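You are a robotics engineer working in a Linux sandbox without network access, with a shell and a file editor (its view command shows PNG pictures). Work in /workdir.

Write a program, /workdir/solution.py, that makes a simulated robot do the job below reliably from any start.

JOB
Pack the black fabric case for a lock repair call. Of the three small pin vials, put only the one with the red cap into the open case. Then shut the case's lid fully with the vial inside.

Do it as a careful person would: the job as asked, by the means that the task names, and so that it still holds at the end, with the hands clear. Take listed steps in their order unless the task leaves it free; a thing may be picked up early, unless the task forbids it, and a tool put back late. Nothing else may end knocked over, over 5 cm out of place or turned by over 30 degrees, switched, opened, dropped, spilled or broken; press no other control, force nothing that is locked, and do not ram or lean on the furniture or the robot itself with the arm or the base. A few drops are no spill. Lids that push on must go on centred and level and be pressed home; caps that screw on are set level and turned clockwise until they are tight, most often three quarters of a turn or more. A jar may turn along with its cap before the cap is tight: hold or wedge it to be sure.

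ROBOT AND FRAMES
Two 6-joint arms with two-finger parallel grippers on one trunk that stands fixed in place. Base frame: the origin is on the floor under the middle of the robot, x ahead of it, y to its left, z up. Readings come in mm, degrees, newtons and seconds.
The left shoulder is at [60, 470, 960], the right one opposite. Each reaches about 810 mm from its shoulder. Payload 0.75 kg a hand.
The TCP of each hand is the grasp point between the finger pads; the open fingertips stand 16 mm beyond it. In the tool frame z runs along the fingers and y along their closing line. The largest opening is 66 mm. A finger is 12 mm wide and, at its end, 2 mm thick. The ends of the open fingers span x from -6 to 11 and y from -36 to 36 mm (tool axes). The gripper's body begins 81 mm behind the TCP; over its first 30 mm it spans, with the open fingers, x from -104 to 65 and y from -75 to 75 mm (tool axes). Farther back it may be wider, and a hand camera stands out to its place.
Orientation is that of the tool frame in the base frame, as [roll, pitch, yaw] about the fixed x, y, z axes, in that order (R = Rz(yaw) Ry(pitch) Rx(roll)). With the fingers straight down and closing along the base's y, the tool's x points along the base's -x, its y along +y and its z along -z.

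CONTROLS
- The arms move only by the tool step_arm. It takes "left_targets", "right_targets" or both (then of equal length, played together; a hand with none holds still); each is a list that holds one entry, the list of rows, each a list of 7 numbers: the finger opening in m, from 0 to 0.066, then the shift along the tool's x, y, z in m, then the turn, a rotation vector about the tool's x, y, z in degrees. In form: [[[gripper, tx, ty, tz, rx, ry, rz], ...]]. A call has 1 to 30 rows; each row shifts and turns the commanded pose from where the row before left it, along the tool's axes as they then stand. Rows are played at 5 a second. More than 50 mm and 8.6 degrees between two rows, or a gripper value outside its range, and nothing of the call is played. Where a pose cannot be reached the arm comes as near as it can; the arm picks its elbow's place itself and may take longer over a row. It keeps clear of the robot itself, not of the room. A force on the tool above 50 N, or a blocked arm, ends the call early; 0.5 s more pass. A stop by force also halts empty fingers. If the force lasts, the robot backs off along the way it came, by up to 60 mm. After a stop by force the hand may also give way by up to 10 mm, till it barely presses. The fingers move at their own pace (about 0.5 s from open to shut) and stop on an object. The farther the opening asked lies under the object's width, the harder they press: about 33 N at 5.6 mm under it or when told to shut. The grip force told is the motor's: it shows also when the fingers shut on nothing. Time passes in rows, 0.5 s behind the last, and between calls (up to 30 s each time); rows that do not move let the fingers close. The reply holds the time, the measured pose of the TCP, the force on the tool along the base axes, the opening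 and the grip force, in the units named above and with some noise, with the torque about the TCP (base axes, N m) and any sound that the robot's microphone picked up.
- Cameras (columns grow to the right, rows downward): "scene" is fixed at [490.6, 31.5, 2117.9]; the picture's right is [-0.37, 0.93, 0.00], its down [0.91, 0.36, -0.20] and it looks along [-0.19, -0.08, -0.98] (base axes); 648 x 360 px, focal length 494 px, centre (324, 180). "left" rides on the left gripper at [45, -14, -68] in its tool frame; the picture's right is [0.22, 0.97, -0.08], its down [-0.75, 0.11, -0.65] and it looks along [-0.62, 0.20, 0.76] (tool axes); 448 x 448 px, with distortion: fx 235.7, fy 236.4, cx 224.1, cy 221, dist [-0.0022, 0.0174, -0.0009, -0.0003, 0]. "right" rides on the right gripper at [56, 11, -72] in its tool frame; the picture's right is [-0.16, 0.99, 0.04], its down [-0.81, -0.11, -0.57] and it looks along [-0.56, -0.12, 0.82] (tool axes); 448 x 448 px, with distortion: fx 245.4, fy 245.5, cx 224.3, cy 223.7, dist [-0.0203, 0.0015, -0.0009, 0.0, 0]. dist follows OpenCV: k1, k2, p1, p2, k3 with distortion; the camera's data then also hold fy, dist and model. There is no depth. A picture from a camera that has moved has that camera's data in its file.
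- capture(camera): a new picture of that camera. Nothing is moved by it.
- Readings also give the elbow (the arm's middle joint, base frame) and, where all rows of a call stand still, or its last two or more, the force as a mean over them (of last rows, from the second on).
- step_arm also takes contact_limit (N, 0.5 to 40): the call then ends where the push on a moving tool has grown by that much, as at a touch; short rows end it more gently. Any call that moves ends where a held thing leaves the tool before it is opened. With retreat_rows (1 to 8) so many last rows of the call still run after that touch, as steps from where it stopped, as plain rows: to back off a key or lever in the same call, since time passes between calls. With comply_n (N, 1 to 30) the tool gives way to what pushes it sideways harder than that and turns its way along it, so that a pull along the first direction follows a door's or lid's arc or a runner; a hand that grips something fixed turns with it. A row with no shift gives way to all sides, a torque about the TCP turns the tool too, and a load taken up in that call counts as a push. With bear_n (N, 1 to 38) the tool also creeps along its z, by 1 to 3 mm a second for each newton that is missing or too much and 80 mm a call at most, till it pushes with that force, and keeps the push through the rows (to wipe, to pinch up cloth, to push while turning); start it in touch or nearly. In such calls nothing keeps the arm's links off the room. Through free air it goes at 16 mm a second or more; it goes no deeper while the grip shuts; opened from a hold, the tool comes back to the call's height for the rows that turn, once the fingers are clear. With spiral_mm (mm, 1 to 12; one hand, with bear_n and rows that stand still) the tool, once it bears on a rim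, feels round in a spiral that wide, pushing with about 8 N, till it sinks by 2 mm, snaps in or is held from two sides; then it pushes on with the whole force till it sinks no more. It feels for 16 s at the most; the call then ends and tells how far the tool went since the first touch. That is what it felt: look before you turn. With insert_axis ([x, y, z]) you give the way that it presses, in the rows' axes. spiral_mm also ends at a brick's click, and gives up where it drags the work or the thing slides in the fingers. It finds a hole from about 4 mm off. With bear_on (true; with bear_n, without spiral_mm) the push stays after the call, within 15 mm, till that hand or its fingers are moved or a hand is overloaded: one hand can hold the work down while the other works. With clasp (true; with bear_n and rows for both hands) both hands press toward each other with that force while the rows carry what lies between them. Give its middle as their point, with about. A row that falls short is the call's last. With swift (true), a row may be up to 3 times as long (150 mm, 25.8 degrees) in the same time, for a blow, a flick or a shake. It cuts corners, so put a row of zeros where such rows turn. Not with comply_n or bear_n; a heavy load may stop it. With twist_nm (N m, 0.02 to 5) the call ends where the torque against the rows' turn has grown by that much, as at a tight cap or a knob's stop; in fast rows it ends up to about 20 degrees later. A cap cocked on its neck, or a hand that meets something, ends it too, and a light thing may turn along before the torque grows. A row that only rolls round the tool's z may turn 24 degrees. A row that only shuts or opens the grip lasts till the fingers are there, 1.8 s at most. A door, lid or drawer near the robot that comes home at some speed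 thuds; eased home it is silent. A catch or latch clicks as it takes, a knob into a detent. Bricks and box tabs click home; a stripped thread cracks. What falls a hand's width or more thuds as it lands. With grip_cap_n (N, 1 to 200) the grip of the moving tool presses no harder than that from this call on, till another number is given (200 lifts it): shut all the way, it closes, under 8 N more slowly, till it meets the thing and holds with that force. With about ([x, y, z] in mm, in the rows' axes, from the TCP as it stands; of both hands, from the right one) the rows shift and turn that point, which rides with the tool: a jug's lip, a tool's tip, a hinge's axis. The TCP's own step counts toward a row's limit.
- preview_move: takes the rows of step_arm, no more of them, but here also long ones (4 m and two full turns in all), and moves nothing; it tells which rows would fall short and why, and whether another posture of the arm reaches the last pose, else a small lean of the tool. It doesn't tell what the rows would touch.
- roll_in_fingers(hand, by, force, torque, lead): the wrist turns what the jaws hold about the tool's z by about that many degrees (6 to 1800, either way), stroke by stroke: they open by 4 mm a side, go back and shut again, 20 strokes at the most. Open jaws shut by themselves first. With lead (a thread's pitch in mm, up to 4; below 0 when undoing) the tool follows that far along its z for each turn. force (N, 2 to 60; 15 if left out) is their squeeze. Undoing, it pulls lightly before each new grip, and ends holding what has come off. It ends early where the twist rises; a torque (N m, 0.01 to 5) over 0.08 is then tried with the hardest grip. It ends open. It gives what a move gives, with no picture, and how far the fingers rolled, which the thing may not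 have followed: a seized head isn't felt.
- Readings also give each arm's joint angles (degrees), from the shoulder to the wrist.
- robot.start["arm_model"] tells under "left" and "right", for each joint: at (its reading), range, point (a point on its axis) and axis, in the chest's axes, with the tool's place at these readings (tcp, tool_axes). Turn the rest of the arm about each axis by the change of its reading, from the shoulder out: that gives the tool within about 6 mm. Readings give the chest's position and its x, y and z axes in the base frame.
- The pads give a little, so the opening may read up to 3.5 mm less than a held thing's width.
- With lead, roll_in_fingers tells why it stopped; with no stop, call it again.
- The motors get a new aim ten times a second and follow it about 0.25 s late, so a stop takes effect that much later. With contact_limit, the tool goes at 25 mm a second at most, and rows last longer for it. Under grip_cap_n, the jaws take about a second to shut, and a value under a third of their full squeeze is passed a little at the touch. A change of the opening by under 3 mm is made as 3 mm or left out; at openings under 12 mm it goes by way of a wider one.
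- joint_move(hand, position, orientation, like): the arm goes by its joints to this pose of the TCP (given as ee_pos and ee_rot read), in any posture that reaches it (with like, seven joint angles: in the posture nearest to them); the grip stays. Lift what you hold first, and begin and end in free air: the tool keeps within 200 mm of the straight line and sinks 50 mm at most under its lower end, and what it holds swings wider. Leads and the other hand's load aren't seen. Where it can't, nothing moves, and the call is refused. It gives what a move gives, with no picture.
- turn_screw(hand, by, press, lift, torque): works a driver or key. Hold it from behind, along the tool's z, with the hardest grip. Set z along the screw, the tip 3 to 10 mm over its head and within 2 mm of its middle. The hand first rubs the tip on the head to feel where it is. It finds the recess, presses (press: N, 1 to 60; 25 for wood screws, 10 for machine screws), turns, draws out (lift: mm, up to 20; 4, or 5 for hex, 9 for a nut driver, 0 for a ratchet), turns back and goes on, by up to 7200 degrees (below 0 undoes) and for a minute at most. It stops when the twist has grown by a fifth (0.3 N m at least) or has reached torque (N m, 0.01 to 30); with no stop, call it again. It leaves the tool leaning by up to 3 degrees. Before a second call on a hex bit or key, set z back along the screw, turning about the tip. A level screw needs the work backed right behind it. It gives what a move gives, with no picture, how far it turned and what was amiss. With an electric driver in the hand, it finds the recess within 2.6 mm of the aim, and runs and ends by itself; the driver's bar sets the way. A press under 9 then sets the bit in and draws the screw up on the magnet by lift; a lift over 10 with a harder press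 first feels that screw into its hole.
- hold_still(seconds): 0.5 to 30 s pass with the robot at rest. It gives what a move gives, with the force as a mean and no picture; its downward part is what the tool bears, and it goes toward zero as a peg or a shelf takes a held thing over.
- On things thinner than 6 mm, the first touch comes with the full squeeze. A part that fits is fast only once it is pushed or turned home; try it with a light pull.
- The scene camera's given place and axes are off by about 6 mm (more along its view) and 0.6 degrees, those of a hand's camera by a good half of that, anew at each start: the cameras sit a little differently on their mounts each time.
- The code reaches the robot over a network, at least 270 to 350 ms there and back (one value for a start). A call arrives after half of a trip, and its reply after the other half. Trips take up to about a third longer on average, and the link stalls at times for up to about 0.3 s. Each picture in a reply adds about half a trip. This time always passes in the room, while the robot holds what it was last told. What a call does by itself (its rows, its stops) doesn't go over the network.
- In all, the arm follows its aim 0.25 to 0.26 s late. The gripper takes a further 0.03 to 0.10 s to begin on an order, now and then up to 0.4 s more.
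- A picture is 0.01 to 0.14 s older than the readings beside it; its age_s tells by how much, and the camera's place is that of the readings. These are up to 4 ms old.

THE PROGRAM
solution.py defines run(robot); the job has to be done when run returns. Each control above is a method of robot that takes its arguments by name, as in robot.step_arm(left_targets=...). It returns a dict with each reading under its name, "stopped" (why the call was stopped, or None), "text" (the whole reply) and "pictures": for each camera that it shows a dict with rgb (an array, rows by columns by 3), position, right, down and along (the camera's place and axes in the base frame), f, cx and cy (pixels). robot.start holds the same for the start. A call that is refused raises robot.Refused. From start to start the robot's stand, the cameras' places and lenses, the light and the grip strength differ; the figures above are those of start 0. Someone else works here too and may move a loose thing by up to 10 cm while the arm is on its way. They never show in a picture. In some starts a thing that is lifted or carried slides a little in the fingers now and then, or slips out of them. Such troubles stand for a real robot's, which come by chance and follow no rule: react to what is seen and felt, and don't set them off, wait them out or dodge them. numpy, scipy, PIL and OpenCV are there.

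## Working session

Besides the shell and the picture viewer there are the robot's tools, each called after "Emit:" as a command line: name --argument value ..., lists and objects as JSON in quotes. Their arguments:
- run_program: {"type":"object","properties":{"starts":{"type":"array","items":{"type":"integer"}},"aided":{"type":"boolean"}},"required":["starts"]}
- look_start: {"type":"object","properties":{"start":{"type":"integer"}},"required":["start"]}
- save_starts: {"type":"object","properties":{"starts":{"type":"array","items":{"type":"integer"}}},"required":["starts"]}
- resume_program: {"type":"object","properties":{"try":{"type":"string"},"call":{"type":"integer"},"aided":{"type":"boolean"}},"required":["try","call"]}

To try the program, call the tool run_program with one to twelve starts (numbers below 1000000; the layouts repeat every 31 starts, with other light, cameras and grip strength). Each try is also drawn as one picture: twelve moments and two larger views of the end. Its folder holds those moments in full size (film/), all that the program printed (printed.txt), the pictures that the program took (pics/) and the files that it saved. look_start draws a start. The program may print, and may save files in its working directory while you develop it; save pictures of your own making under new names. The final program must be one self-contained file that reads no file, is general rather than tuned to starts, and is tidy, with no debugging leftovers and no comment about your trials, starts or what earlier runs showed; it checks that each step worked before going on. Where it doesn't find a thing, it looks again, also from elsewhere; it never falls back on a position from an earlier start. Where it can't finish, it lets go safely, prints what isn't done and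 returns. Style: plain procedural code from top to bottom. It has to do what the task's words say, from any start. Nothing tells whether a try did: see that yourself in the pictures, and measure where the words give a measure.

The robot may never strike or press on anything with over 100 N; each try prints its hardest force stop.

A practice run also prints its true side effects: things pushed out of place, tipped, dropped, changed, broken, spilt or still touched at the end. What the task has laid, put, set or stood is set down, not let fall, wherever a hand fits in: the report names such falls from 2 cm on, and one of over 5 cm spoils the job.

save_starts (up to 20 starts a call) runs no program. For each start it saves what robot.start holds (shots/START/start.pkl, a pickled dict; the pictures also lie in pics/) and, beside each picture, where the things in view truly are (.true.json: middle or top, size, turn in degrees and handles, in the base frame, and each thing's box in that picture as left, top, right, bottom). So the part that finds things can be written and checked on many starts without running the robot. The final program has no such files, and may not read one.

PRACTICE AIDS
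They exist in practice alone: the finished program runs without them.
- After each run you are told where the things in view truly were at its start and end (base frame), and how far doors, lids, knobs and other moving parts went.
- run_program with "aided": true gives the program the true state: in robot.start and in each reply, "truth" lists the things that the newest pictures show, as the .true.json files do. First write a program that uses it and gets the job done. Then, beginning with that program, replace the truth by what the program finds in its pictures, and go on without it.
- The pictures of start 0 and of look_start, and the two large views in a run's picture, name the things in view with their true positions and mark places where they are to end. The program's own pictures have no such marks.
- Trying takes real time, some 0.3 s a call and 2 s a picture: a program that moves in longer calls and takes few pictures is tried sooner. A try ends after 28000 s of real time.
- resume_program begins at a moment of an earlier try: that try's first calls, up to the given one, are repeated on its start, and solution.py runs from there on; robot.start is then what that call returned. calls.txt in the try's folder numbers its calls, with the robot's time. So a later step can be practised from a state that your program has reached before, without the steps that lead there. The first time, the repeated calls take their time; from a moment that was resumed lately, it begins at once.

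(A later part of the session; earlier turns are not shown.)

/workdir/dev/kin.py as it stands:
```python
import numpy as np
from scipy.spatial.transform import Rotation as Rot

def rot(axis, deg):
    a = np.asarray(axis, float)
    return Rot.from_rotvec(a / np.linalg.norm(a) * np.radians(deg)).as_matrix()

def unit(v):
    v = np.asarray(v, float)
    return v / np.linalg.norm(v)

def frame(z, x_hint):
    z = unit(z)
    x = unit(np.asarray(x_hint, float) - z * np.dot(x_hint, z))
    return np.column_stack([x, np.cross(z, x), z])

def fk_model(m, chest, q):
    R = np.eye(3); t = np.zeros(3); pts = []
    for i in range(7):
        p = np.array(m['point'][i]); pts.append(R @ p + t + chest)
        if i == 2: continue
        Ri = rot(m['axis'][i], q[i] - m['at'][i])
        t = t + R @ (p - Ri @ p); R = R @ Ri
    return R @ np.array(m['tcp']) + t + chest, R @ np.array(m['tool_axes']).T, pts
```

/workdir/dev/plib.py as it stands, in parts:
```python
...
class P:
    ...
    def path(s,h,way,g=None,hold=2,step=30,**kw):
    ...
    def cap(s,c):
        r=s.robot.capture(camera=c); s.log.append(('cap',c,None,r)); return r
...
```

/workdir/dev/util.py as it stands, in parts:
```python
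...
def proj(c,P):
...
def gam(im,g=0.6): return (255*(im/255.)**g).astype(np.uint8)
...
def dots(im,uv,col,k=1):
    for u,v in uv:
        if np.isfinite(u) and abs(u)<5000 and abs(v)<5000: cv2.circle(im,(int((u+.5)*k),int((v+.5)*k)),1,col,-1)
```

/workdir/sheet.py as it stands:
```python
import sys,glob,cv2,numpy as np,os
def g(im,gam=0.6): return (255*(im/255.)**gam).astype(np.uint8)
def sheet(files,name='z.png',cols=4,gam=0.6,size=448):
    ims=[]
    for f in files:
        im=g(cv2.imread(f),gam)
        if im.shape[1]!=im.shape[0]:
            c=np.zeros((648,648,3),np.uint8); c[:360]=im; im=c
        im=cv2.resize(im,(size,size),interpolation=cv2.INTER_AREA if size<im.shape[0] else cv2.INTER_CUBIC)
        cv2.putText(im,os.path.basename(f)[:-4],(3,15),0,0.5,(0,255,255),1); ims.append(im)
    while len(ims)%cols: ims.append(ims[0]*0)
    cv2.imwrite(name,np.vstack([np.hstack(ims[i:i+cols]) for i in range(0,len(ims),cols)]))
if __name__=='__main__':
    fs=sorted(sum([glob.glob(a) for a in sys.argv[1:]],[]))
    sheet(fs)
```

Emit:
run_program --starts '[1,7]' --aided true

```text
start 1: the program ran to its end; ended at 76 s after 57 calls; force stops 0; side effects: programmer case was pushed out of place; picture: runs/004_start1/film.png
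truly, at the start (base frame, mm): pin vial middle [380.0, 291.0, 978.0], turned -4.0 degrees; programmer case top [409.0, -2.0, 980.0], turned -4.0 degrees; programmer case lid middle [420.0, 154.0, 1094.0], turned to 110.0 degrees (shut 0.0, open 110.0); pin vial middle [446.0, 376.0, 978.0], turned -4.0 degrees; pin vial middle [500.0, 282.0, 978.0], turned -4.0 degrees
truly, at the end (base frame, mm): pin vial middle [393.0, 288.0, 978.0], turned 177.0 degrees; programmer case lid middle [412.0, -64.0, 1036.0], turned to -0.0 degrees (shut 0.0, open 110.0); programmer case middle [411.0, -63.0, 989.0], turned 6.0 degrees; top tool cabinet drawer middle [387.0, 100.0, 880.0], slid to 0.0 (shut 0.0, open 375.0); pin vial middle [500.0, 282.0, 978.0], turned -4.0 degrees; pin vial middle [446.0, 376.0, 978.0], turned -4.0 degrees
truly, parts that move: programmer case lid turns from 0 (shut) to 110 (open) degrees: 110 at the start, -0 to 110 on the way, -0 at the end; top tool cabinet drawer slides from 0 (shut) to 375 (open) mm: 0 at the start, 0 to 0 on the way, 0 at the end
rr [ 0.3  0.2 -0.9] [0.4 0.1 0.1] None [-8.8, 2.5, -0.5] w 19.6 32.8 27.3 []
go left [ 379.  302. 1019.] err [ 0.4 -0.7 -9.1] [ 0.5  1.4 -0.2] None [-1.8, -1.6, -8.4] w 19.6 33.1 29.3 []
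go left [379. 302. 991.] err [2.5 0.  4.3] [ 0.3 -0.4 -0.1] None [3.9, -2.0, 6.2] w 19.6 33.2 31.9 []
go left [379. 302. 991.] err [ 2.5 -0.1  4.4] [ 0.2 -0.4 -0.1] None [2.2, -0.5, 2.3] w 50.4 0.1 34.4 []
go left [ 383.  341. 1098.] err [ 2.4 -2.1 -7.2] [ 0.4  1.2 -0.1] None [-1.0, -1.3, -9.5] w 50.4 0.1 37.0 []
go left [ 383.  341. 1168.] err [-0.3 -0.1  0.7] [ 0.4 -0.  -0.2] None [-13.0, -0.1, -12.9] w 0.0 25.7 38.8 []
go left [ 360.  246. 1128.] err [ 4.8 -1.4 -1.8] [ 0.7  0.4 -0.2] None [12.2, -2.3, 3.0] w 0.0 25.3 42.2 []
go left [ 357.  207. 1162.] err [ 2.5 -0.8 -7.4] [0.8 0.8 0.1] None [-1.5, 3.7, -7.7] w 0.0 26.0 44.8 []
105 [109.9] [([409.0, -3.0, 980.0], -4.0)]
go left [ 355.  180. 1177.] err [-0.7  1.2 -1.3] [ 0.6 -0.   0.2] None [-9.0, 7.6, -8.5] w 0.0 25.8 47.4 []
95 [106.7] [([409.0, -22.0, 980.0], 0.0)]
go left [ 353.  151. 1186.] err [-0.1  1.  -2.2] [ 0.9 -0.2  0.1] None [-8.9, 9.4, -6.8] w 0.0 25.9 50.0 []
85 [102.4] [([409.0, -37.0, 980.0], 2.0)]
go left [ 351.  121. 1191.] err [ 0.3  1.1 -2.2] [ 0.8 -0.   0.1] None [-7.6, 10.4, -8.9] w 0.0 25.7 52.6 []
75 [98.0] [([411.0, -52.0, 980.0], 4.0)]
go left [ 349.   90. 1190.] err [ 1.8  1.1 -1.6] [ 0.7 -0.3  0.1] None [-9.3, 10.4, -9.8] w 0.0 25.7 55.1 []
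65 [93.4] [([412.0, -65.0, 980.0], 7.0)]
go left [ 347.   61. 1184.] err [ 1.1  0.2 -2.1] [ 0.9 -0.3 -0.1] None [-7.4, 9.8, -6.6] w 0.0 25.9 57.7 []
55 [83.0] [([412.0, -65.0, 980.0], 7.0)]
go left [ 346.   33. 1173.] err [ 1.1  0.8 -2.9] [ 0.9 -0.3  0.1] None [-8.6, 11.8, -8.6] w 0.0 25.7 60.3 []
45 [72.0] [([412.0, -65.0, 980.0], 7.0)]
go left [ 344.    7. 1158.] err [ 1.6  1.  -1. ] [ 0.8 -0.2 -0. ] None [-9.3, 13.4, -9.3] w 0.0 25.2 62.9 []
35 [60.3] []
go left [ 343.  -16. 1138.] err [ 2.   0.6 -1.7] [ 1.  -0.2  0.2] None [-8.0, 13.8, -7.6] w 0.0 25.8 65.5 []
25 [46.1] []
go left [ 341.  -34. 1114.] err [ 2.5  1.7 -3.2] [ 0.9 -0.3  0.3] None [-10.0, 16.6, -8.8] w 0.0 25.4 68.0 ['heard: click']
15 [-0.0] []
go left [ 341.  -49. 1088.] err [ 1.6  2.1 -3.8] [ 1.1 -0.2  0.1] None [-8.5, 14.8, -6.3] w 0.0 25.8 70.6 []
5 [-0.0] []
go left [ 340.  -54. 1074.] err [ 2.1  0.8 -3.8] [ 1.2 -0.   0.1] None [-10.0, 18.2, -8.0] w 0.0 25.6 72.8 []
0 [-0.0] []
go left [ 340.  -14. 1134.] err [  3.3  -5.  -22.6] [2.8 1.1 0. ] None [-2.1, 0.9, -9.0] w 0.0 25.9 75.7 []

start 7: the program ran to its end; ended at 80 s after 57 calls; force stops 0; side effects: none; picture: runs/004_start7/film.png
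truly, at the start (base frame, mm): pin vial middle [355.0, 279.0, 974.0], turned 4.0 degrees; programmer case top [425.0, -9.0, 976.0], turned 4.0 degrees; programmer case lid middle [414.0, 141.0, 1094.0], turned to 105.9 degrees (shut 0.0, open 110.0); pin vial middle [408.0, 373.0, 974.0], turned 4.0 degrees; pin vial middle [474.0, 287.0, 974.0], turned 4.0 degrees
truly, at the end (base frame, mm): pin vial middle [361.0, 278.0, 974.0], turned -174.0 degrees; programmer case lid middle [425.0, -9.0, 1032.0], turned to -0.0 degrees (shut 0.0, open 110.0); programmer case middle [425.0, -9.0, 985.0], turned 4.0 degrees; top tool cabinet drawer middle [389.0, 89.0, 876.0], slid to 0.0 (shut 0.0, open 375.0); second tool cabinet drawer middle [389.0, 89.0, 783.0], slid to 0.0 (shut 0.0, open 375.0); pin vial middle [474.0, 287.0, 974.0], turned 4.0 degrees; pin vial middle [408.0, 373.0, 974.0], turned 4.0 degrees; third tool cabinet drawer middle [389.0, 89.0, 689.0], slid to 0.0 (shut 0.0, open 375.0)
truly, parts that move: programmer case lid turns from 0 (shut) to 110 (open) degrees: 105.9 at the start, -0 to 105.9 on the way, -0 at the end; top tool cabinet drawer slides from 0 (shut) to 375 (open) mm: 0 at the start, 0 to 0 on the way, 0 at the end; second tool cabinet drawer slides from 0 (shut) to 375 (open) mm: 0 at the start, 0 to 0 on the way, 0 at the end; third tool cabinet drawer slides from 0 (shut) to 375 (open) mm: 0 at the start, 0 to 0 on the way, 0 at the end; fourth tool cabinet drawer slides from 0 (shut) to 375 (open) mm: 0 at the start, 0 to 0 on the way, 0 at the end
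0.1 26.0 []
go left [354. 286. 984.] err [-2.1  1.  -2.5] [ 0.7  0.5 -0.1] None [-9.0, 3.7, -0.3] w 20.1 33.5 28.3 []
go left [ 354.  286. 1012.] err [-0.2  0.1 -9.7] [ 1.   1.6 -0.1] None [0.2, -1.2, -11.7] w 20.1 33.1 30.5 []
go left [354. 286. 984.] err [2.1 0.3 5.2] [ 0.5 -0.4  0.1] None [5.2, 0.2, 6.5] w 20.1 33.0 33.2 []
go left [354. 286. 984.] err [2.1 0.3 5.2] [ 0.5 -0.4  0.1] None [-3.1, -0.7, -0.9] w 50.1 0.1 35.7 []
go left [ 351.  327. 1094.] err [ 2.7 -1.9 -8.5] [ 0.7  1.9 -0.1] None [-0.1, -1.3, -10.1] w 50.1 0.1 38.4 []
go left [ 351.  327. 1164.] err [-0.3  1.1 -0.1] [ 0.5 -0.1 -0.3] None [-13.3, 1.3, -13.1] w 0.0 25.5 40.3 []
go left [ 342.  229. 1124.] err [ 4.6 -0.3 -3.8] [0.5 0.6 0. ] None [15.0, -3.0, 4.2] w 0.0 26.0 43.8 []
go left [ 344.  191. 1158.] err [-3.2  1.5 -3.3] [ 0.4  0.1 -0.2] None [-7.7, 7.8, -6.7] w 0.0 25.9 46.5 []
105 [105.9] [([425.0, -9.0, 976.0], 4.0)]
go left [ 346.  164. 1173.] err [-0.8  1.9 -0.3] [ 0.7 -0.2  0.1] None [-7.8, 8.8, -7.6] w 0.0 26.2 49.2 []
95 [100.0] [([425.0, -9.0, 976.0], 4.0)]
go left [ 349.  135. 1182.] err [-0.3  1.8 -1.3] [ 0.5 -0.2  0.4] None [-9.5, 8.9, -9.6] w 0.0 25.5 51.9 []
85 [90.2] [([425.0, -9.0, 976.0], 4.0)]
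go left [ 351.  105. 1187.] err [-1.4  2.6 -2. ] [ 0.7 -0.3  0.2] None [-8.8, 11.8, -9.9] w 0.0 25.4 54.6 []
75 [80.6] [([425.0, -9.0, 976.0], 4.0)]
go left [ 353.   74. 1186.] err [-1.   0.9 -2.9] [ 0.6 -0.4  0.2] None [-8.9, 11.3, -10.9] w 0.0 26.0 57.3 []
65 [70.2] [([425.0, -9.0, 976.0], 4.0)]
go left [ 355.   45. 1180.] err [-0.   1.1 -1.7] [ 0.7 -0.1  0.2] None [-8.8, 14.2, -10.3] w 0.0 25.4 60.1 []
55 [60.4] [([425.0, -9.0, 976.0], 4.0)]
go left [ 357.   17. 1169.] err [-0.5  1.5 -2.1] [ 0.8 -0.2  0.1] None [-9.0, 15.3, -10.3] w 0.0 25.4 62.9 []
45 [50.2] []
go left [ 359.   -9. 1154.] err [ 1.   1.4 -2. ] [0.9 0.  0.1] None [-9.5, 17.9, -11.6] w 0.0 25.6 65.5 []
35 [40.0] []
go left [ 361.  -32. 1134.] err [ 0.7  2.7 -3. ] [1.  0.1 0.3] None [-10.3, 19.3, -10.8] w 0.0 25.6 68.2 ['heard: click']
25 [-0.0] []
go left [ 363.  -50. 1110.] err [ 0.4  1.2 -2.6] [0.9 0.1 0.2] None [-9.1, 18.3, -8.8] w 0.0 25.8 70.9 []
15 [-0.0] []
go left [ 364.  -65. 1084.] err [ 0.8  2.1 -4.6] [1.  0.1 0.1] None [-12.1, 21.9, -9.6] w 0.0 26.0 73.5 []
5 [-0.0] []
go left [ 364.  -70. 1070.] err [ 1.5  1.8 -3.8] [ 0.9 -0.2  0.2] None [-10.7, 18.6, -7.7] w 0.0 25.8 75.8 []
0 [-0.0] []
go left [ 364.  -30. 1130.] err [  1.9  -5.9 -28.8] [3.  1.2 0.1] None [-1.4, 1.2, -10.6] w 0.0 25.8 79.0 []
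```

```bash
cd /workdir; head -c 3000 runs/004_start1/printed.txt | cut -c1-220; echo ....; grep -v -E '^(left|right|chest|time)' runs/004_start7/printed.txt | sed -n 8,14p | cut -c1-300; python3 sheet.py 'runs/004_start1/pics/0[0-3][0-9]_left.png' 'runs/004_start1/pics/0[6-9][0-9]_left.png'
```

```text
go left [ 387.  401. 1168.] err [-0.8  1.8  0. ] [0.  0.1 0.6] None [-13.6, -0.4, -12.9] w 66.1 0.0 3.9 []
go left [ 383.  341. 1098.] err [ 4.1  1.7 -4.9] [ 0.1  1.1 -0. ] None [15.8, -0.1, 7.9] w 66.1 0.1 6.5 []
go left [ 423.  338. 1098.] err [-1.1  1.   0. ] [-0.1  0.1 -0.1] None [-15.6, 0.7, -10.1] w 66.1 0.1 8.7 []
go left [ 383.  341. 1098.] err [ 4.3  1.7 -5.6] [0.2 1.2 0.2] None [16.0, 0.0, 7.3] w 66.1 0.0 10.9 []
go left [ 383.  341. 1048.] err [ 2.6  1.7 -3.4] [0.4 0.8 0.2] None [13.0, -0.4, 5.5] w 66.1 0.0 13.0 []
go left [ 383.  341. 1098.] err [ 2.8  1.1 -8.9] [0.2 1.4 0.2] None [-2.5, 1.8, -8.7] w 66.1 0.1 15.2 []
go left [ 381.  311. 1028.] err [1.7 1.8 3.7] [ 0.3 -0.5  0.2] None [1.9, 0.8, 7.3] w 66.1 0.0 17.6 []
go left [379. 291. 958.] err [ 0.4 10.4 31.6] [ 0.2 -0.4  0.1] stopped in row 11 (left hand): the force on the tool changed by as much as was asked; the commanded pose now lies on the row's line, as far along as the tool
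time_s: 21.2
left_ee_pos: [379.8, 301.2, 989.6]
left_ee_rot: [179.6, 24.8, 85.9]
left_wrist_force: [-7.8, 1.7, -2.6]
left_moment: [0.02, -0.33, 0.11]
left_grip_width: 66.1
left_gripper_force: 0.0
left_joint angles: [14.7, -1.9, 0.0, 109.5, 26.1, 69.2, -88.1]
left_elbow: [107.9, 457.0, 1262.0]
right_ee_pos: [299.9, -470.4, 1157.3]
right_ee_rot: [-179.9, -0.6, -179.9]
right_wrist_force: [-0.4, 0.2, -1.5]
right_moment: [0.07, -0.31, 0.03]
right_grip_width: 66.1
right_gripper_force: 0.0
right_joint angles: [0.0, -19.3, 0.0, 91.0, -0.1, 108.9, -0.2]
right_elbow: [16.9, -469.9, 1262.9]
left joints allow a turn about the tool's z of: [80.0, -260.0]
chest position: [-0.0, 0.1, 960.0]
chest axes: [[1.0, 0.0, 0.0], [0.0, 1.0, 0.0], [0.0, 0.0, 1.0]]
stopped in row 11 (left hand): the force on the tool changed by as much as was asked; the commanded pose now lies on the row's line, as far along as the tool got
[378.8 302.  989.4] [-8.4, 2.9, -4.6]
go left [379. 302. 991.] err [ 0.3  0.2 -0.9] [0.4 0.1 0.1] None [-10.1, 2.2, -5.8] w 66.1 0.1 25.1 []
go left [379. 302. 991.] err [ 0.3  0.2 -0.9] [0.4 0.1 0.1] None [-8.8, 2.5, -0.5] w 19.6 32.8 27.3 []
go left [ 379.  302. 1019.] err [ 0.4 -0.7 -9.1] [ 0.5  1.4 -0.2] None [-1.8, -1.6, -8.4] w 19.6 33.1 29.3 []
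go left [379. 302. 991.] err [2.5 0.  4.3] [ 0.3 -0.4 -0.1] None [3.9, -2.0, 6.2] w 19.6 33.2 31.9 []
go left [379. 302. 991.] err [ 2.5 -0.1  4.4] [ 0.2 -0.4 -0.1] None [2.2, -0.5, 2.3] w 50.4 0.1 34.4 []
go left [ 383.  341. 1098.] err [ 2.4 -2.1 -7.2] [ 0.4  1.2 -0.1] None [-1.0, -1.3, -9.5] w 50.4 0.1 37.0 []
go left [ 383.  341. 1168.] err [-0.3 -0.1  0.7] [ 0.4 -0.  -0.2] None [-13.0, -0.1, -12.9] w 0.0 25.7 38.8 []
go left [ 360.  246. 1128.] err [ 4.8 -1.4 -1.8] [ 0.7  0.4 -0.2] None [12.2, -2.3, 3.0] w 0.0 25.3 42.2 []
go left [ 357.  207. 1162.] err [ 2.
....
go left [355. 277. 954.] err [ 0.7  8.6 27.9] [ 0.2 -0.7 -0.1] stopped in row 12 (left hand): the force on the tool changed by as much as was asked; the commanded pose now lies on the row's line, as far along as the tool got [1.1, 1.6, 2.9] w 66.0 0.1 22.0 ["stopped in row 12 (left hand): the force 
stopped in row 12 (left hand): the force on the tool changed by as much as was asked; the commanded pose now lies on the row's line, as far along as the tool got
[354.3 286.3 981.9] [-2.1, -0.7, -1.1]
go left [354. 286. 984.] err [-1.   0.  -2.3] [ 0.3  0.  -0.3] None [-4.6, 0.2, -3.9] w 66.0 0.1 26.0 []
go left [354. 286. 984.] err [-2.1  1.  -2.5] [ 0.7  0.5 -0.1] None [-9.0, 3.7, -0.3] w 20.1 33.5 28.3 []
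go left [ 354.  286. 1012.] err [-0.2  0.1 -9.7] [ 1.   1.6 -0.1] None [0.2, -1.2, -11.7] w 20.1 33.1 30.5 []
go left [354. 286. 984.] err [2.1 0.3 5.2] [ 0.5 -0.4  0.1] None [5.2, 0.2, 6.5] w 20.1 33.0 33.2 []
```

View /workdir/z.png

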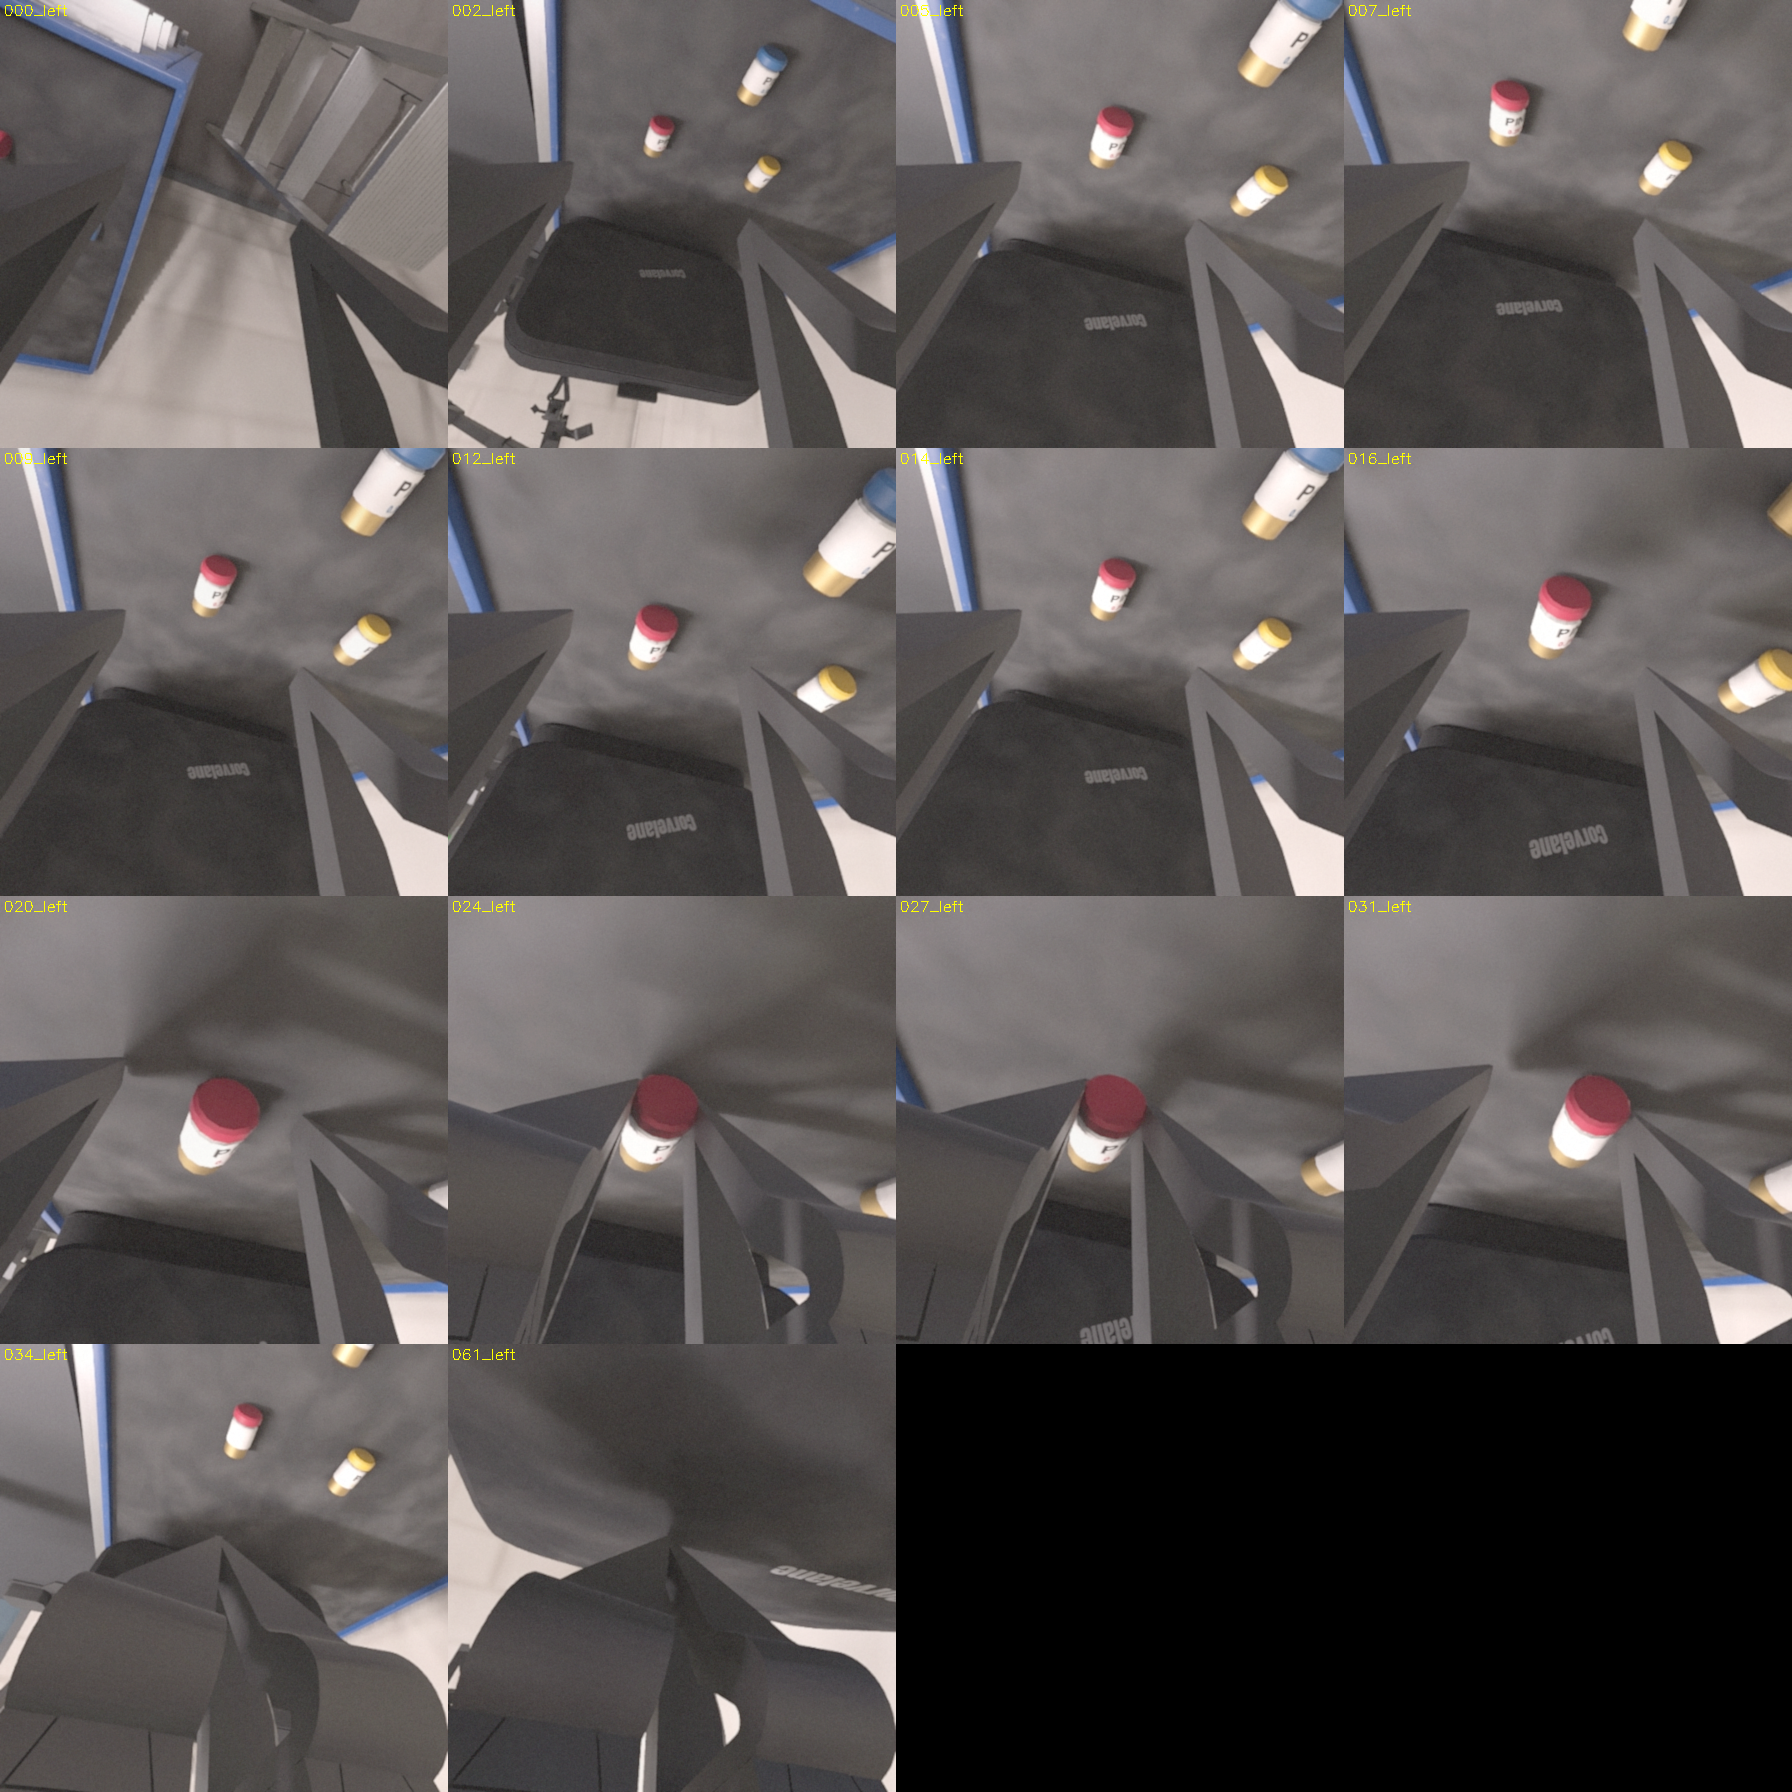

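```bash
cd /workdir/dev; cat > tips.py <<'E'
from util import *
out=[]
for s in range(12):
  d=pickle.load(open(f'/workdir/shots/{s}/start.pkl','rb'))
  for h in ('left','right'):
    R=Rot.from_euler('xyz',d[h+'_ee_rot'],degrees=True).as_matrix(); p=np.array(d[h+'_ee_pos']); c=d['pictures'][h]
    k=3
    im=cv2.resize(gam(c['rgb'][:,:,::-1],0.5),None,fx=k,fy=k,interpolation=cv2.INTER_CUBIC)
    for sy in (-1,1):
        P=np.array([[x,sy*33,16] for x in np.linspace(-6,6,13)]+[[x,sy*33,z] for x in (-6,6) for z in np.linspace(0,16,9)])
        uv=proj(c,P@R.T+p); dots(im,uv,(0,255,0),k)
    for sy in (-1,1):
        u,v=(proj(c,R@np.array([0,sy*33,12])+p)[0]*k).astype(int)
        out.append(im[v-100:v+100,u-100:u+100])
cv2.imwrite('/workdir/z.png',np.vstack([np.hstack(out[i:i+8]) for i in range(0,48,8)]))
E
python3 tips.py
```

```text
(no output)
```

View /workdir/z.png

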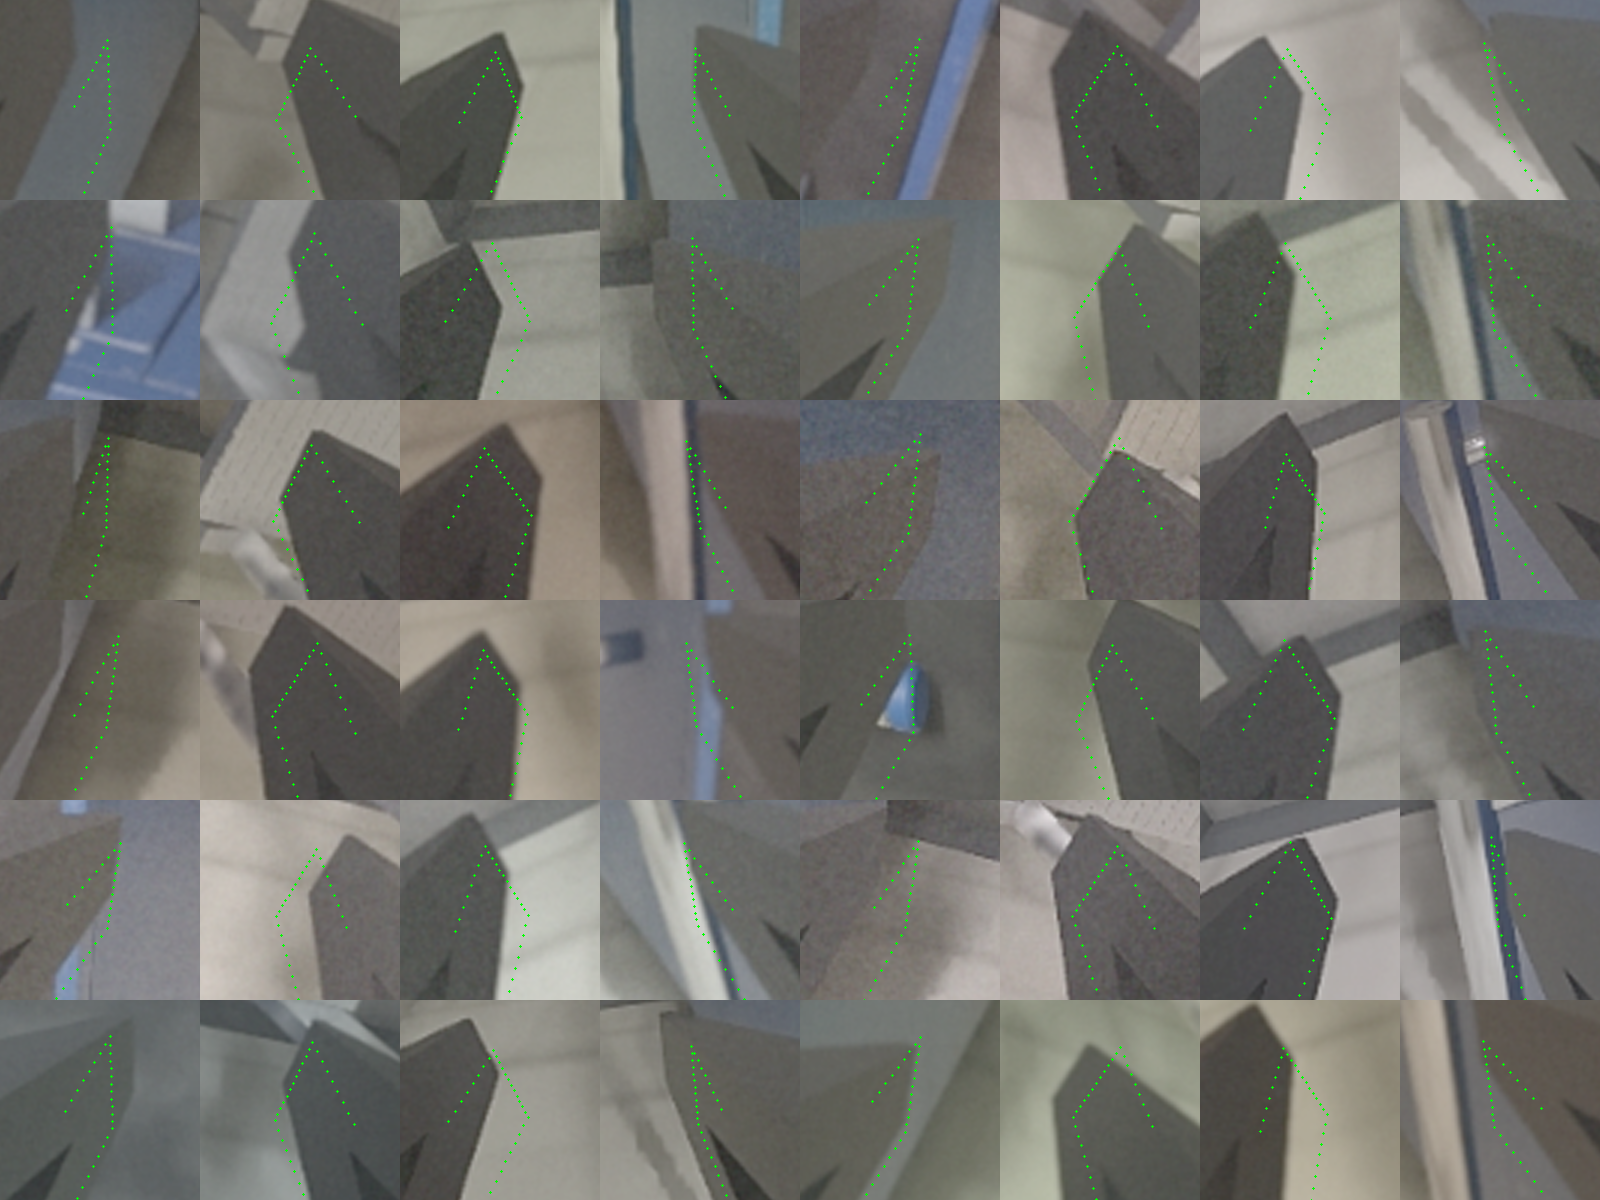

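```bash
cd /workdir; cat > dev/probe3.py <<'E'
def run(robot):
    a=P(robot); T=robot.start['truth']
    top=[x for x in T if 'top' in x][0]; C=np.array(top['top'])-[0,0,12]; Rc=rot([0,0,1],top['yaw'])
    W=lambda *p: C+Rc@np.array(p,float)
    def lidpose(ang,r=178,n=52,x=-15):
        t=np.radians(ang); u=np.array([0,-np.cos(t),np.sin(t)]); nn=np.array([0,np.sin(t),np.cos(t)])
        tip=W(*(np.array([x,98,43])+r*u+n*nn))
        tilt=np.interp(ang,[0,60,120],[60,70,80])
        R=Rc@rot([0,0,1],-55)@rot([0,1,0],-tilt)@D
        return tip-16*R[:,2],R
    p,R=lidpose(120)
    a.path('left',[(p+[-60,120,60],R),(p,R)],g=0)
    out=[]
    for angs in ((110,100,90,80),(70,60,50),(40,),(30,),(20,)):
        r0=a.path('left',[lidpose(x) for x in angs],step=6,hold=4)
        r=a.cap('scene'); 
        out.append((angs[-1],[(x['now'],np.round(Rc.T@(np.array(x['pivot'])-W(0,98,43)))[:2].tolist()) for x in r['truth'] if 'pivot' in x],[l for l in (r0['text']+'\n'+r['text']).split('\n') if 'heard' in l]))
        if out[-1][1] and out[-1][1][0][0]<5: break
    print(' '*3000); print(out)
E
sed -i 's/        print(.go.,h/        if VERB: print("go",h/' dev/plib.py; sed -i '1a VERB=False' dev/plib.py; sed -i "s/print(' '\*3000); //" dev/probe3.py
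cat dev/kin.py dev/plib.py dev/probe3.py > solution.py
```

```text
(no output)
```

Emit:
run_program --starts '[1,32,63,10,19,24,26,28]' --aided true

```text
start 1: the program ran to its end; ended at 28 s after 11 calls; force stops 0; side effects: programmer case was pushed out of place; picture: runs/005_start1/film.png
truly, at the start (base frame, mm): pin vial middle [380.0, 291.0, 978.0], turned -4.0 degrees; programmer case top [409.0, -2.0, 980.0], turned -4.0 degrees; programmer case lid middle [420.0, 154.0, 1094.0], turned to 110.0 degrees (shut 0.0, open 110.0); pin vial middle [446.0, 376.0, 978.0], turned -4.0 degrees; pin vial middle [500.0, 282.0, 978.0], turned -4.0 degrees
truly, at the end (base frame, mm): pin vial middle [380.0, 291.0, 978.0], turned -4.0 degrees; programmer case lid middle [406.0, -65.0, 1036.0], turned to -0.0 degrees (shut 0.0, open 110.0); programmer case middle [406.0, -65.0, 989.0], turned -2.0 degrees; top tool cabinet drawer middle [387.0, 100.0, 880.0], slid to 0.0 (shut 0.0, open 375.0); second tool cabinet drawer middle [387.0, 100.0, 787.0], slid to 0.0 (shut 0.0, open 375.0); pin vial middle [500.0, 282.0, 978.0], turned -4.0 degrees; pin vial middle [446.0, 376.0, 978.0], turned -4.0 degrees; third tool cabinet drawer middle [387.0, 100.0, 694.0], slid to 0.0 (shut 0.0, open 375.0)
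truly, parts that move: programmer case lid turns from 0 (shut) to 110 (open) degrees: 110 at the start, -0 to 110 on the way, -0 at the end; top tool cabinet drawer slides from 0 (shut) to 375 (open) mm: 0 at the start, 0 to 0 on the way, 0 at the end; second tool cabinet drawer slides from 0 (shut) to 375 (open) mm: 0 at the start, 0 to 0 on the way, 0 at the end; third tool cabinet drawer slides from 0 (shut) to 375 (open) mm: 0 at the start, 0 to 0 on the way, 0 at the end
[(80, [(103.1, [-2.0, -63.0])], []), (50, [(71.5, [-2.0, -63.0])], []), (40, [(59.2, [-2.0, -63.0])], []), (30, [(44.7, [-2.0, -63.0])], []), (20, [(-0.0, [-2.0, -63.0])], ['heard: click'])]

start 32: the program ran to its end; ended at 24 s after 9 calls; force stops 0; side effects: none; picture: runs/005_start32/film.png
truly, at the start (base frame, mm): pin vial middle [380.0, 291.0, 978.0], turned -4.0 degrees; programmer case top [409.0, -2.0, 980.0], turned -4.0 degrees; programmer case lid middle [420.0, 154.0, 1094.0], turned to 110.0 degrees (shut 0.0, open 110.0); pin vial middle [446.0, 376.0, 978.0], turned -4.0 degrees; pin vial middle [500.0, 282.0, 978.0], turned -4.0 degrees
truly, at the end (base frame, mm): pin vial middle [380.0, 291.0, 978.0], turned -4.0 degrees; programmer case lid middle [409.0, -2.0, 1036.0], turned to -0.0 degrees (shut 0.0, open 110.0); top tool cabinet drawer middle [387.0, 100.0, 880.0], slid to 0.0 (shut 0.0, open 375.0); pin vial middle [500.0, 282.0, 978.0], turned -4.0 degrees; second tool cabinet drawer middle [387.0, 100.0, 787.0], slid to 0.0 (shut 0.0, open 375.0); pin vial middle [446.0, 376.0, 978.0], turned -4.0 degrees
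truly, parts that move: programmer case lid turns from 0 (shut) to 110 (open) degrees: 110 at the start, -0 to 110 on the way, -0 at the end; top tool cabinet drawer slides from 0 (shut) to 375 (open) mm: 0 at the start, 0 to 0 on the way, 0 at the end; second tool cabinet drawer slides from 0 (shut) to 375 (open) mm: 0 at the start, 0 to 0 on the way, 0 at the end
[(80, [(83.0, [0.0, 0.0])], []), (50, [(51.1, [0.0, 0.0])], []), (40, [(39.8, [0.0, 0.0])], []), (30, [(-0.0, [0.0, 0.0])], ['heard: click'])]

start 63: the program ran to its end; ended at 24 s after 9 calls; force stops 0; side effects: none; picture: runs/005_start63/film.png
truly, at the start (base frame, mm): pin vial middle [380.0, 291.0, 978.0], turned -4.0 degrees; programmer case top [409.0, -2.0, 980.0], turned -4.0 degrees; programmer case lid middle [420.0, 154.0, 1094.0], turned to 110.0 degrees (shut 0.0, open 110.0); pin vial middle [446.0, 376.0, 978.0], turned -4.0 degrees; pin vial middle [500.0, 282.0, 978.0], turned -4.0 degrees
truly, at the end (base frame, mm): pin vial middle [380.0, 291.0, 978.0], turned -4.0 degrees; programmer case lid middle [409.0, -2.0, 1036.0], turned to -0.0 degrees (shut 0.0, open 110.0); programmer case middle [409.0, -2.0, 989.0], turned -4.0 degrees; top tool cabinet drawer middle [387.0, 100.0, 880.0], slid to 0.0 (shut 0.0, open 375.0); pin vial middle [500.0, 282.0, 978.0], turned -4.0 degrees; second tool cabinet drawer middle [387.0, 100.0, 787.0], slid to 0.0 (shut 0.0, open 375.0); pin vial middle [446.0, 376.0, 978.0], turned -4.0 degrees
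truly, parts that move: programmer case lid turns from 0 (shut) to 110 (open) degrees: 110 at the start, -0 to 110 on the way, -0 at the end; top tool cabinet drawer slides from 0 (shut) to 375 (open) mm: 0 at the start, 0 to 0 on the way, 0 at the end; second tool cabinet drawer slides from 0 (shut) to 375 (open) mm: 0 at the start, 0 to 0 on the way, 0 at the end
[(80, [(83.3, [0.0, 0.0])], []), (50, [(50.9, [0.0, 0.0])], []), (40, [(40.1, [0.0, 0.0])], []), (30, [(-0.0, [0.0, 0.0])], ['heard: click'])]

start 10: the program ran to its end; ended at 24 s after 9 calls; force stops 0; side effects: none; picture: runs/005_start10/film.png
truly, at the start (base frame, mm): pin vial middle [455.0, 269.0, 972.0], turned -3.0 degrees; programmer case top [490.0, -23.0, 974.0], turned -3.0 degrees; programmer case lid middle [498.0, 124.0, 1093.0], turned to 104.8 degrees (shut 0.0, open 110.0); pin vial middle [520.0, 356.0, 972.0], turned -3.0 degrees; pin vial middle [575.0, 263.0, 972.0], turned -3.0 degrees
truly, at the end (base frame, mm): pin vial middle [455.0, 269.0, 972.0], turned -3.0 degrees; programmer case lid middle [490.0, -24.0, 1030.0], turned to -0.0 degrees (shut 0.0, open 110.0); programmer case middle [490.0, -23.0, 983.0], turned -3.0 degrees; top tool cabinet drawer middle [466.0, 78.0, 875.0], slid to 0.0 (shut 0.0, open 375.0); pin vial middle [575.0, 263.0, 972.0], turned -3.0 degrees; second tool cabinet drawer middle [466.0, 78.0, 781.0], slid to 0.0 (shut 0.0, open 375.0); pin vial middle [520.0, 356.0, 972.0], turned -3.0 degrees
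truly, parts that move: programmer case lid turns from 0 (shut) to 110 (open) degrees: 104.8 at the start, -0 to 104.8 on the way, -0 at the end; top tool cabinet drawer slides from 0 (shut) to 375 (open) mm: 0 at the start, 0 to 0 on the way, 0 at the end; second tool cabinet drawer slides from 0 (shut) to 375 (open) mm: 0 at the start, 0 to 0 on the way, 0 at the end
[(80, [(87.1, [-0.0, -1.0])], []), (50, [(55.3, [-0.0, -1.0])], []), (40, [(44.1, [-0.0, -1.0])], []), (30, [(-0.0, [-0.0, -1.0])], ['heard: click'])]

start 19: the program ran to its end; ended at 27 s after 11 calls; force stops 0; side effects: programmer case was pushed out of place; programmer case lid is still touched; picture: runs/005_start19/film.png
truly, at the start (base frame, mm): pin vial middle [364.0, 293.0, 972.0], turned 5.0 degrees; programmer case top [437.0, 7.0, 974.0], turned 5.0 degrees; programmer case lid middle [425.0, 156.0, 1092.0], turned to 105.9 degrees (shut 0.0, open 110.0); pin vial middle [417.0, 388.0, 972.0], turned 5.0 degrees; pin vial middle [484.0, 303.0, 972.0], turned 5.0 degrees
truly, at the end (base frame, mm): pin vial middle [364.0, 293.0, 972.0], turned 5.0 degrees; programmer case lid middle [445.0, -51.0, 1103.0], turned to 60.5 degrees (shut 0.0, open 110.0); programmer case middle [453.0, -122.0, 983.0], turned 7.0 degrees; top tool cabinet drawer middle [401.0, 104.0, 875.0], slid to 0.0 (shut 0.0, open 375.0); second tool cabinet drawer middle [401.0, 104.0, 781.0], slid to 0.0 (shut 0.0, open 375.0); pin vial middle [484.0, 303.0, 972.0], turned 5.0 degrees; pin vial middle [417.0, 388.0, 972.0], turned 5.0 degrees
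truly, parts that move: programmer case lid turns from 0 (shut) to 110 (open) degrees: 105.9 at the start, 60.5 to 105.9 on the way, 60.5 at the end; top tool cabinet drawer slides from 0 (shut) to 375 (open) mm: 0 at the start, 0 to 0 on the way, 0 at the end; second tool cabinet drawer slides from 0 (shut) to 375 (open) mm: 0 at the start, 0 to 0 on the way, 0 at the end
[(80, [(102.6, [2.0, -56.0])], []), (50, [(96.6, [1.0, -130.0])], []), (40, [(86.4, [1.0, -130.0])], []), (30, [(74.9, [1.0, -130.0])], []), (20, [(60.5, [1.0, -130.0])], [])]

start 24: the program ran to its end; ended at 27 s after 11 calls; force stops 0; side effects: programmer case was pushed out of place; programmer case lid is still touched; picture: runs/005_start24/film.png
truly, at the start (base frame, mm): pin vial middle [388.0, 274.0, 965.0], turned 2.0 degrees; programmer case top [446.0, -15.0, 966.0], turned 2.0 degrees; programmer case lid middle [442.0, 141.0, 1080.0], turned to 110.0 degrees (shut 0.0, open 110.0); pin vial middle [445.0, 365.0, 965.0], turned 2.0 degrees; pin vial middle [508.0, 277.0, 965.0], turned 2.0 degrees
truly, at the end (base frame, mm): pin vial middle [388.0, 274.0, 965.0], turned 2.0 degrees; programmer case top [451.0, -147.0, 966.0], turned 3.0 degrees; programmer case lid middle [446.0, -28.0, 1096.0], turned to 87.5 degrees (shut 0.0, open 110.0); programmer case middle [451.0, -147.0, 975.0], turned 3.0 degrees; top tool cabinet drawer middle [414.0, 85.0, 867.0], slid to 0.0 (shut 0.0, open 375.0); pin vial middle [508.0, 277.0, 965.0], turned 2.0 degrees; second tool cabinet drawer middle [414.0, 85.0, 773.0], slid to 0.0 (shut 0.0, open 375.0)
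truly, parts that move: programmer case lid turns from 0 (shut) to 110 (open) degrees: 110 at the start, 87.5 to 110 on the way, 87.5 at the end; top tool cabinet drawer slides from 0 (shut) to 375 (open) mm: 0 at the start, 0 to 0 on the way, 0 at the end; second tool cabinet drawer slides from 0 (shut) to 375 (open) mm: 0 at the start, 0 to 0 on the way, 0 at the end
[(80, [(110.0, [-1.0, -58.0])], []), (50, [(106.8, [-1.0, -132.0])], []), (40, [(99.3, [-1.0, -132.0])], []), (30, [(92.6, [-1.0, -132.0])], []), (20, [(87.5, [-1.0, -132.0])], [])]

start 26: the program ran to its end; ended at 24 s after 9 calls; force stops 0; side effects: none; picture: runs/005_start26/film.png
truly, at the start (base frame, mm): pin vial middle [352.0, 287.0, 963.0], turned 5.0 degrees; programmer case top [428.0, 3.0, 964.0], turned 5.0 degrees; programmer case lid middle [414.0, 158.0, 1079.0], turned to 110.0 degrees (shut 0.0, open 110.0); pin vial middle [403.0, 382.0, 963.0], turned 5.0 degrees; pin vial middle [471.0, 297.0, 963.0], turned 5.0 degrees
truly, at the end (base frame, mm): pin vial middle [352.0, 287.0, 963.0], turned 5.0 degrees; programmer case lid middle [428.0, 2.0, 1020.0], turned to -0.0 degrees (shut 0.0, open 110.0); top tool cabinet drawer middle [390.0, 100.0, 865.0], slid to 0.0 (shut 0.0, open 375.0); pin vial middle [471.0, 297.0, 963.0], turned 5.0 degrees; second tool cabinet drawer middle [390.0, 100.0, 771.0], slid to 0.0 (shut 0.0, open 375.0); pin vial middle [403.0, 382.0, 963.0], turned 5.0 degrees
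truly, parts that move: programmer case lid turns from 0 (shut) to 110 (open) degrees: 110 at the start, -0 to 110 on the way, -0 at the end; top tool cabinet drawer slides from 0 (shut) to 375 (open) mm: 0 at the start, 0 to 0 on the way, 0 at the end; second tool cabinet drawer slides from 0 (shut) to 375 (open) mm: 0 at the start, 0 to 0 on the way, 0 at the end
[(80, [(84.8, [-1.0, -1.0])], []), (50, [(52.7, [-1.0, -1.0])], []), (40, [(41.9, [-1.0, -1.0])], []), (30, [(-0.0, [-1.0, -1.0])], ['heard: click'])]

start 28: the program ran to its end; ended at 25 s after 9 calls; force stops 0; side effects: none; picture: runs/005_start28/film.png
truly, at the start (base frame, mm): pin vial middle [384.0, 260.0, 973.0], turned 1.0 degrees; programmer case top [441.0, -30.0, 975.0], turned 1.0 degrees; programmer case lid middle [437.0, 126.0, 1089.0], turned to 110.0 degrees (shut 0.0, open 110.0); pin vial middle [442.0, 351.0, 973.0], turned 1.0 degrees; pin vial middle [504.0, 263.0, 973.0], turned 1.0 degrees
truly, at the end (base frame, mm): pin vial middle [384.0, 260.0, 973.0], turned 1.0 degrees; programmer case lid middle [441.0, -30.0, 1031.0], turned to -0.0 degrees (shut 0.0, open 110.0); programmer case middle [441.0, -30.0, 984.0], turned 1.0 degrees; top tool cabinet drawer middle [410.0, 69.0, 875.0], slid to 0.0 (shut 0.0, open 375.0); pin vial middle [504.0, 263.0, 973.0], turned 1.0 degrees; second tool cabinet drawer middle [410.0, 69.0, 782.0], slid to 0.0 (shut 0.0, open 375.0); pin vial middle [442.0, 351.0, 973.0], turned 1.0 degrees
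truly, parts that move: programmer case lid turns from 0 (shut) to 110 (open) degrees: 110 at the start, -0 to 110 on the way, -0 at the end; top tool cabinet drawer slides from 0 (shut) to 375 (open) mm: 0 at the start, 0 to 0 on the way, 0 at the end; second tool cabinet drawer slides from 0 (shut) to 375 (open) mm: 0 at the start, 0 to 0 on the way, 0 at the end
[(80, [(84.3, [-1.0, 0.0])], []), (50, [(52.3, [-1.0, 0.0])], []), (40, [(41.0, [-1.0, 0.0])], []), (30, [(-0.0, [-1.0, 0.0])], ['heard: click'])]
```

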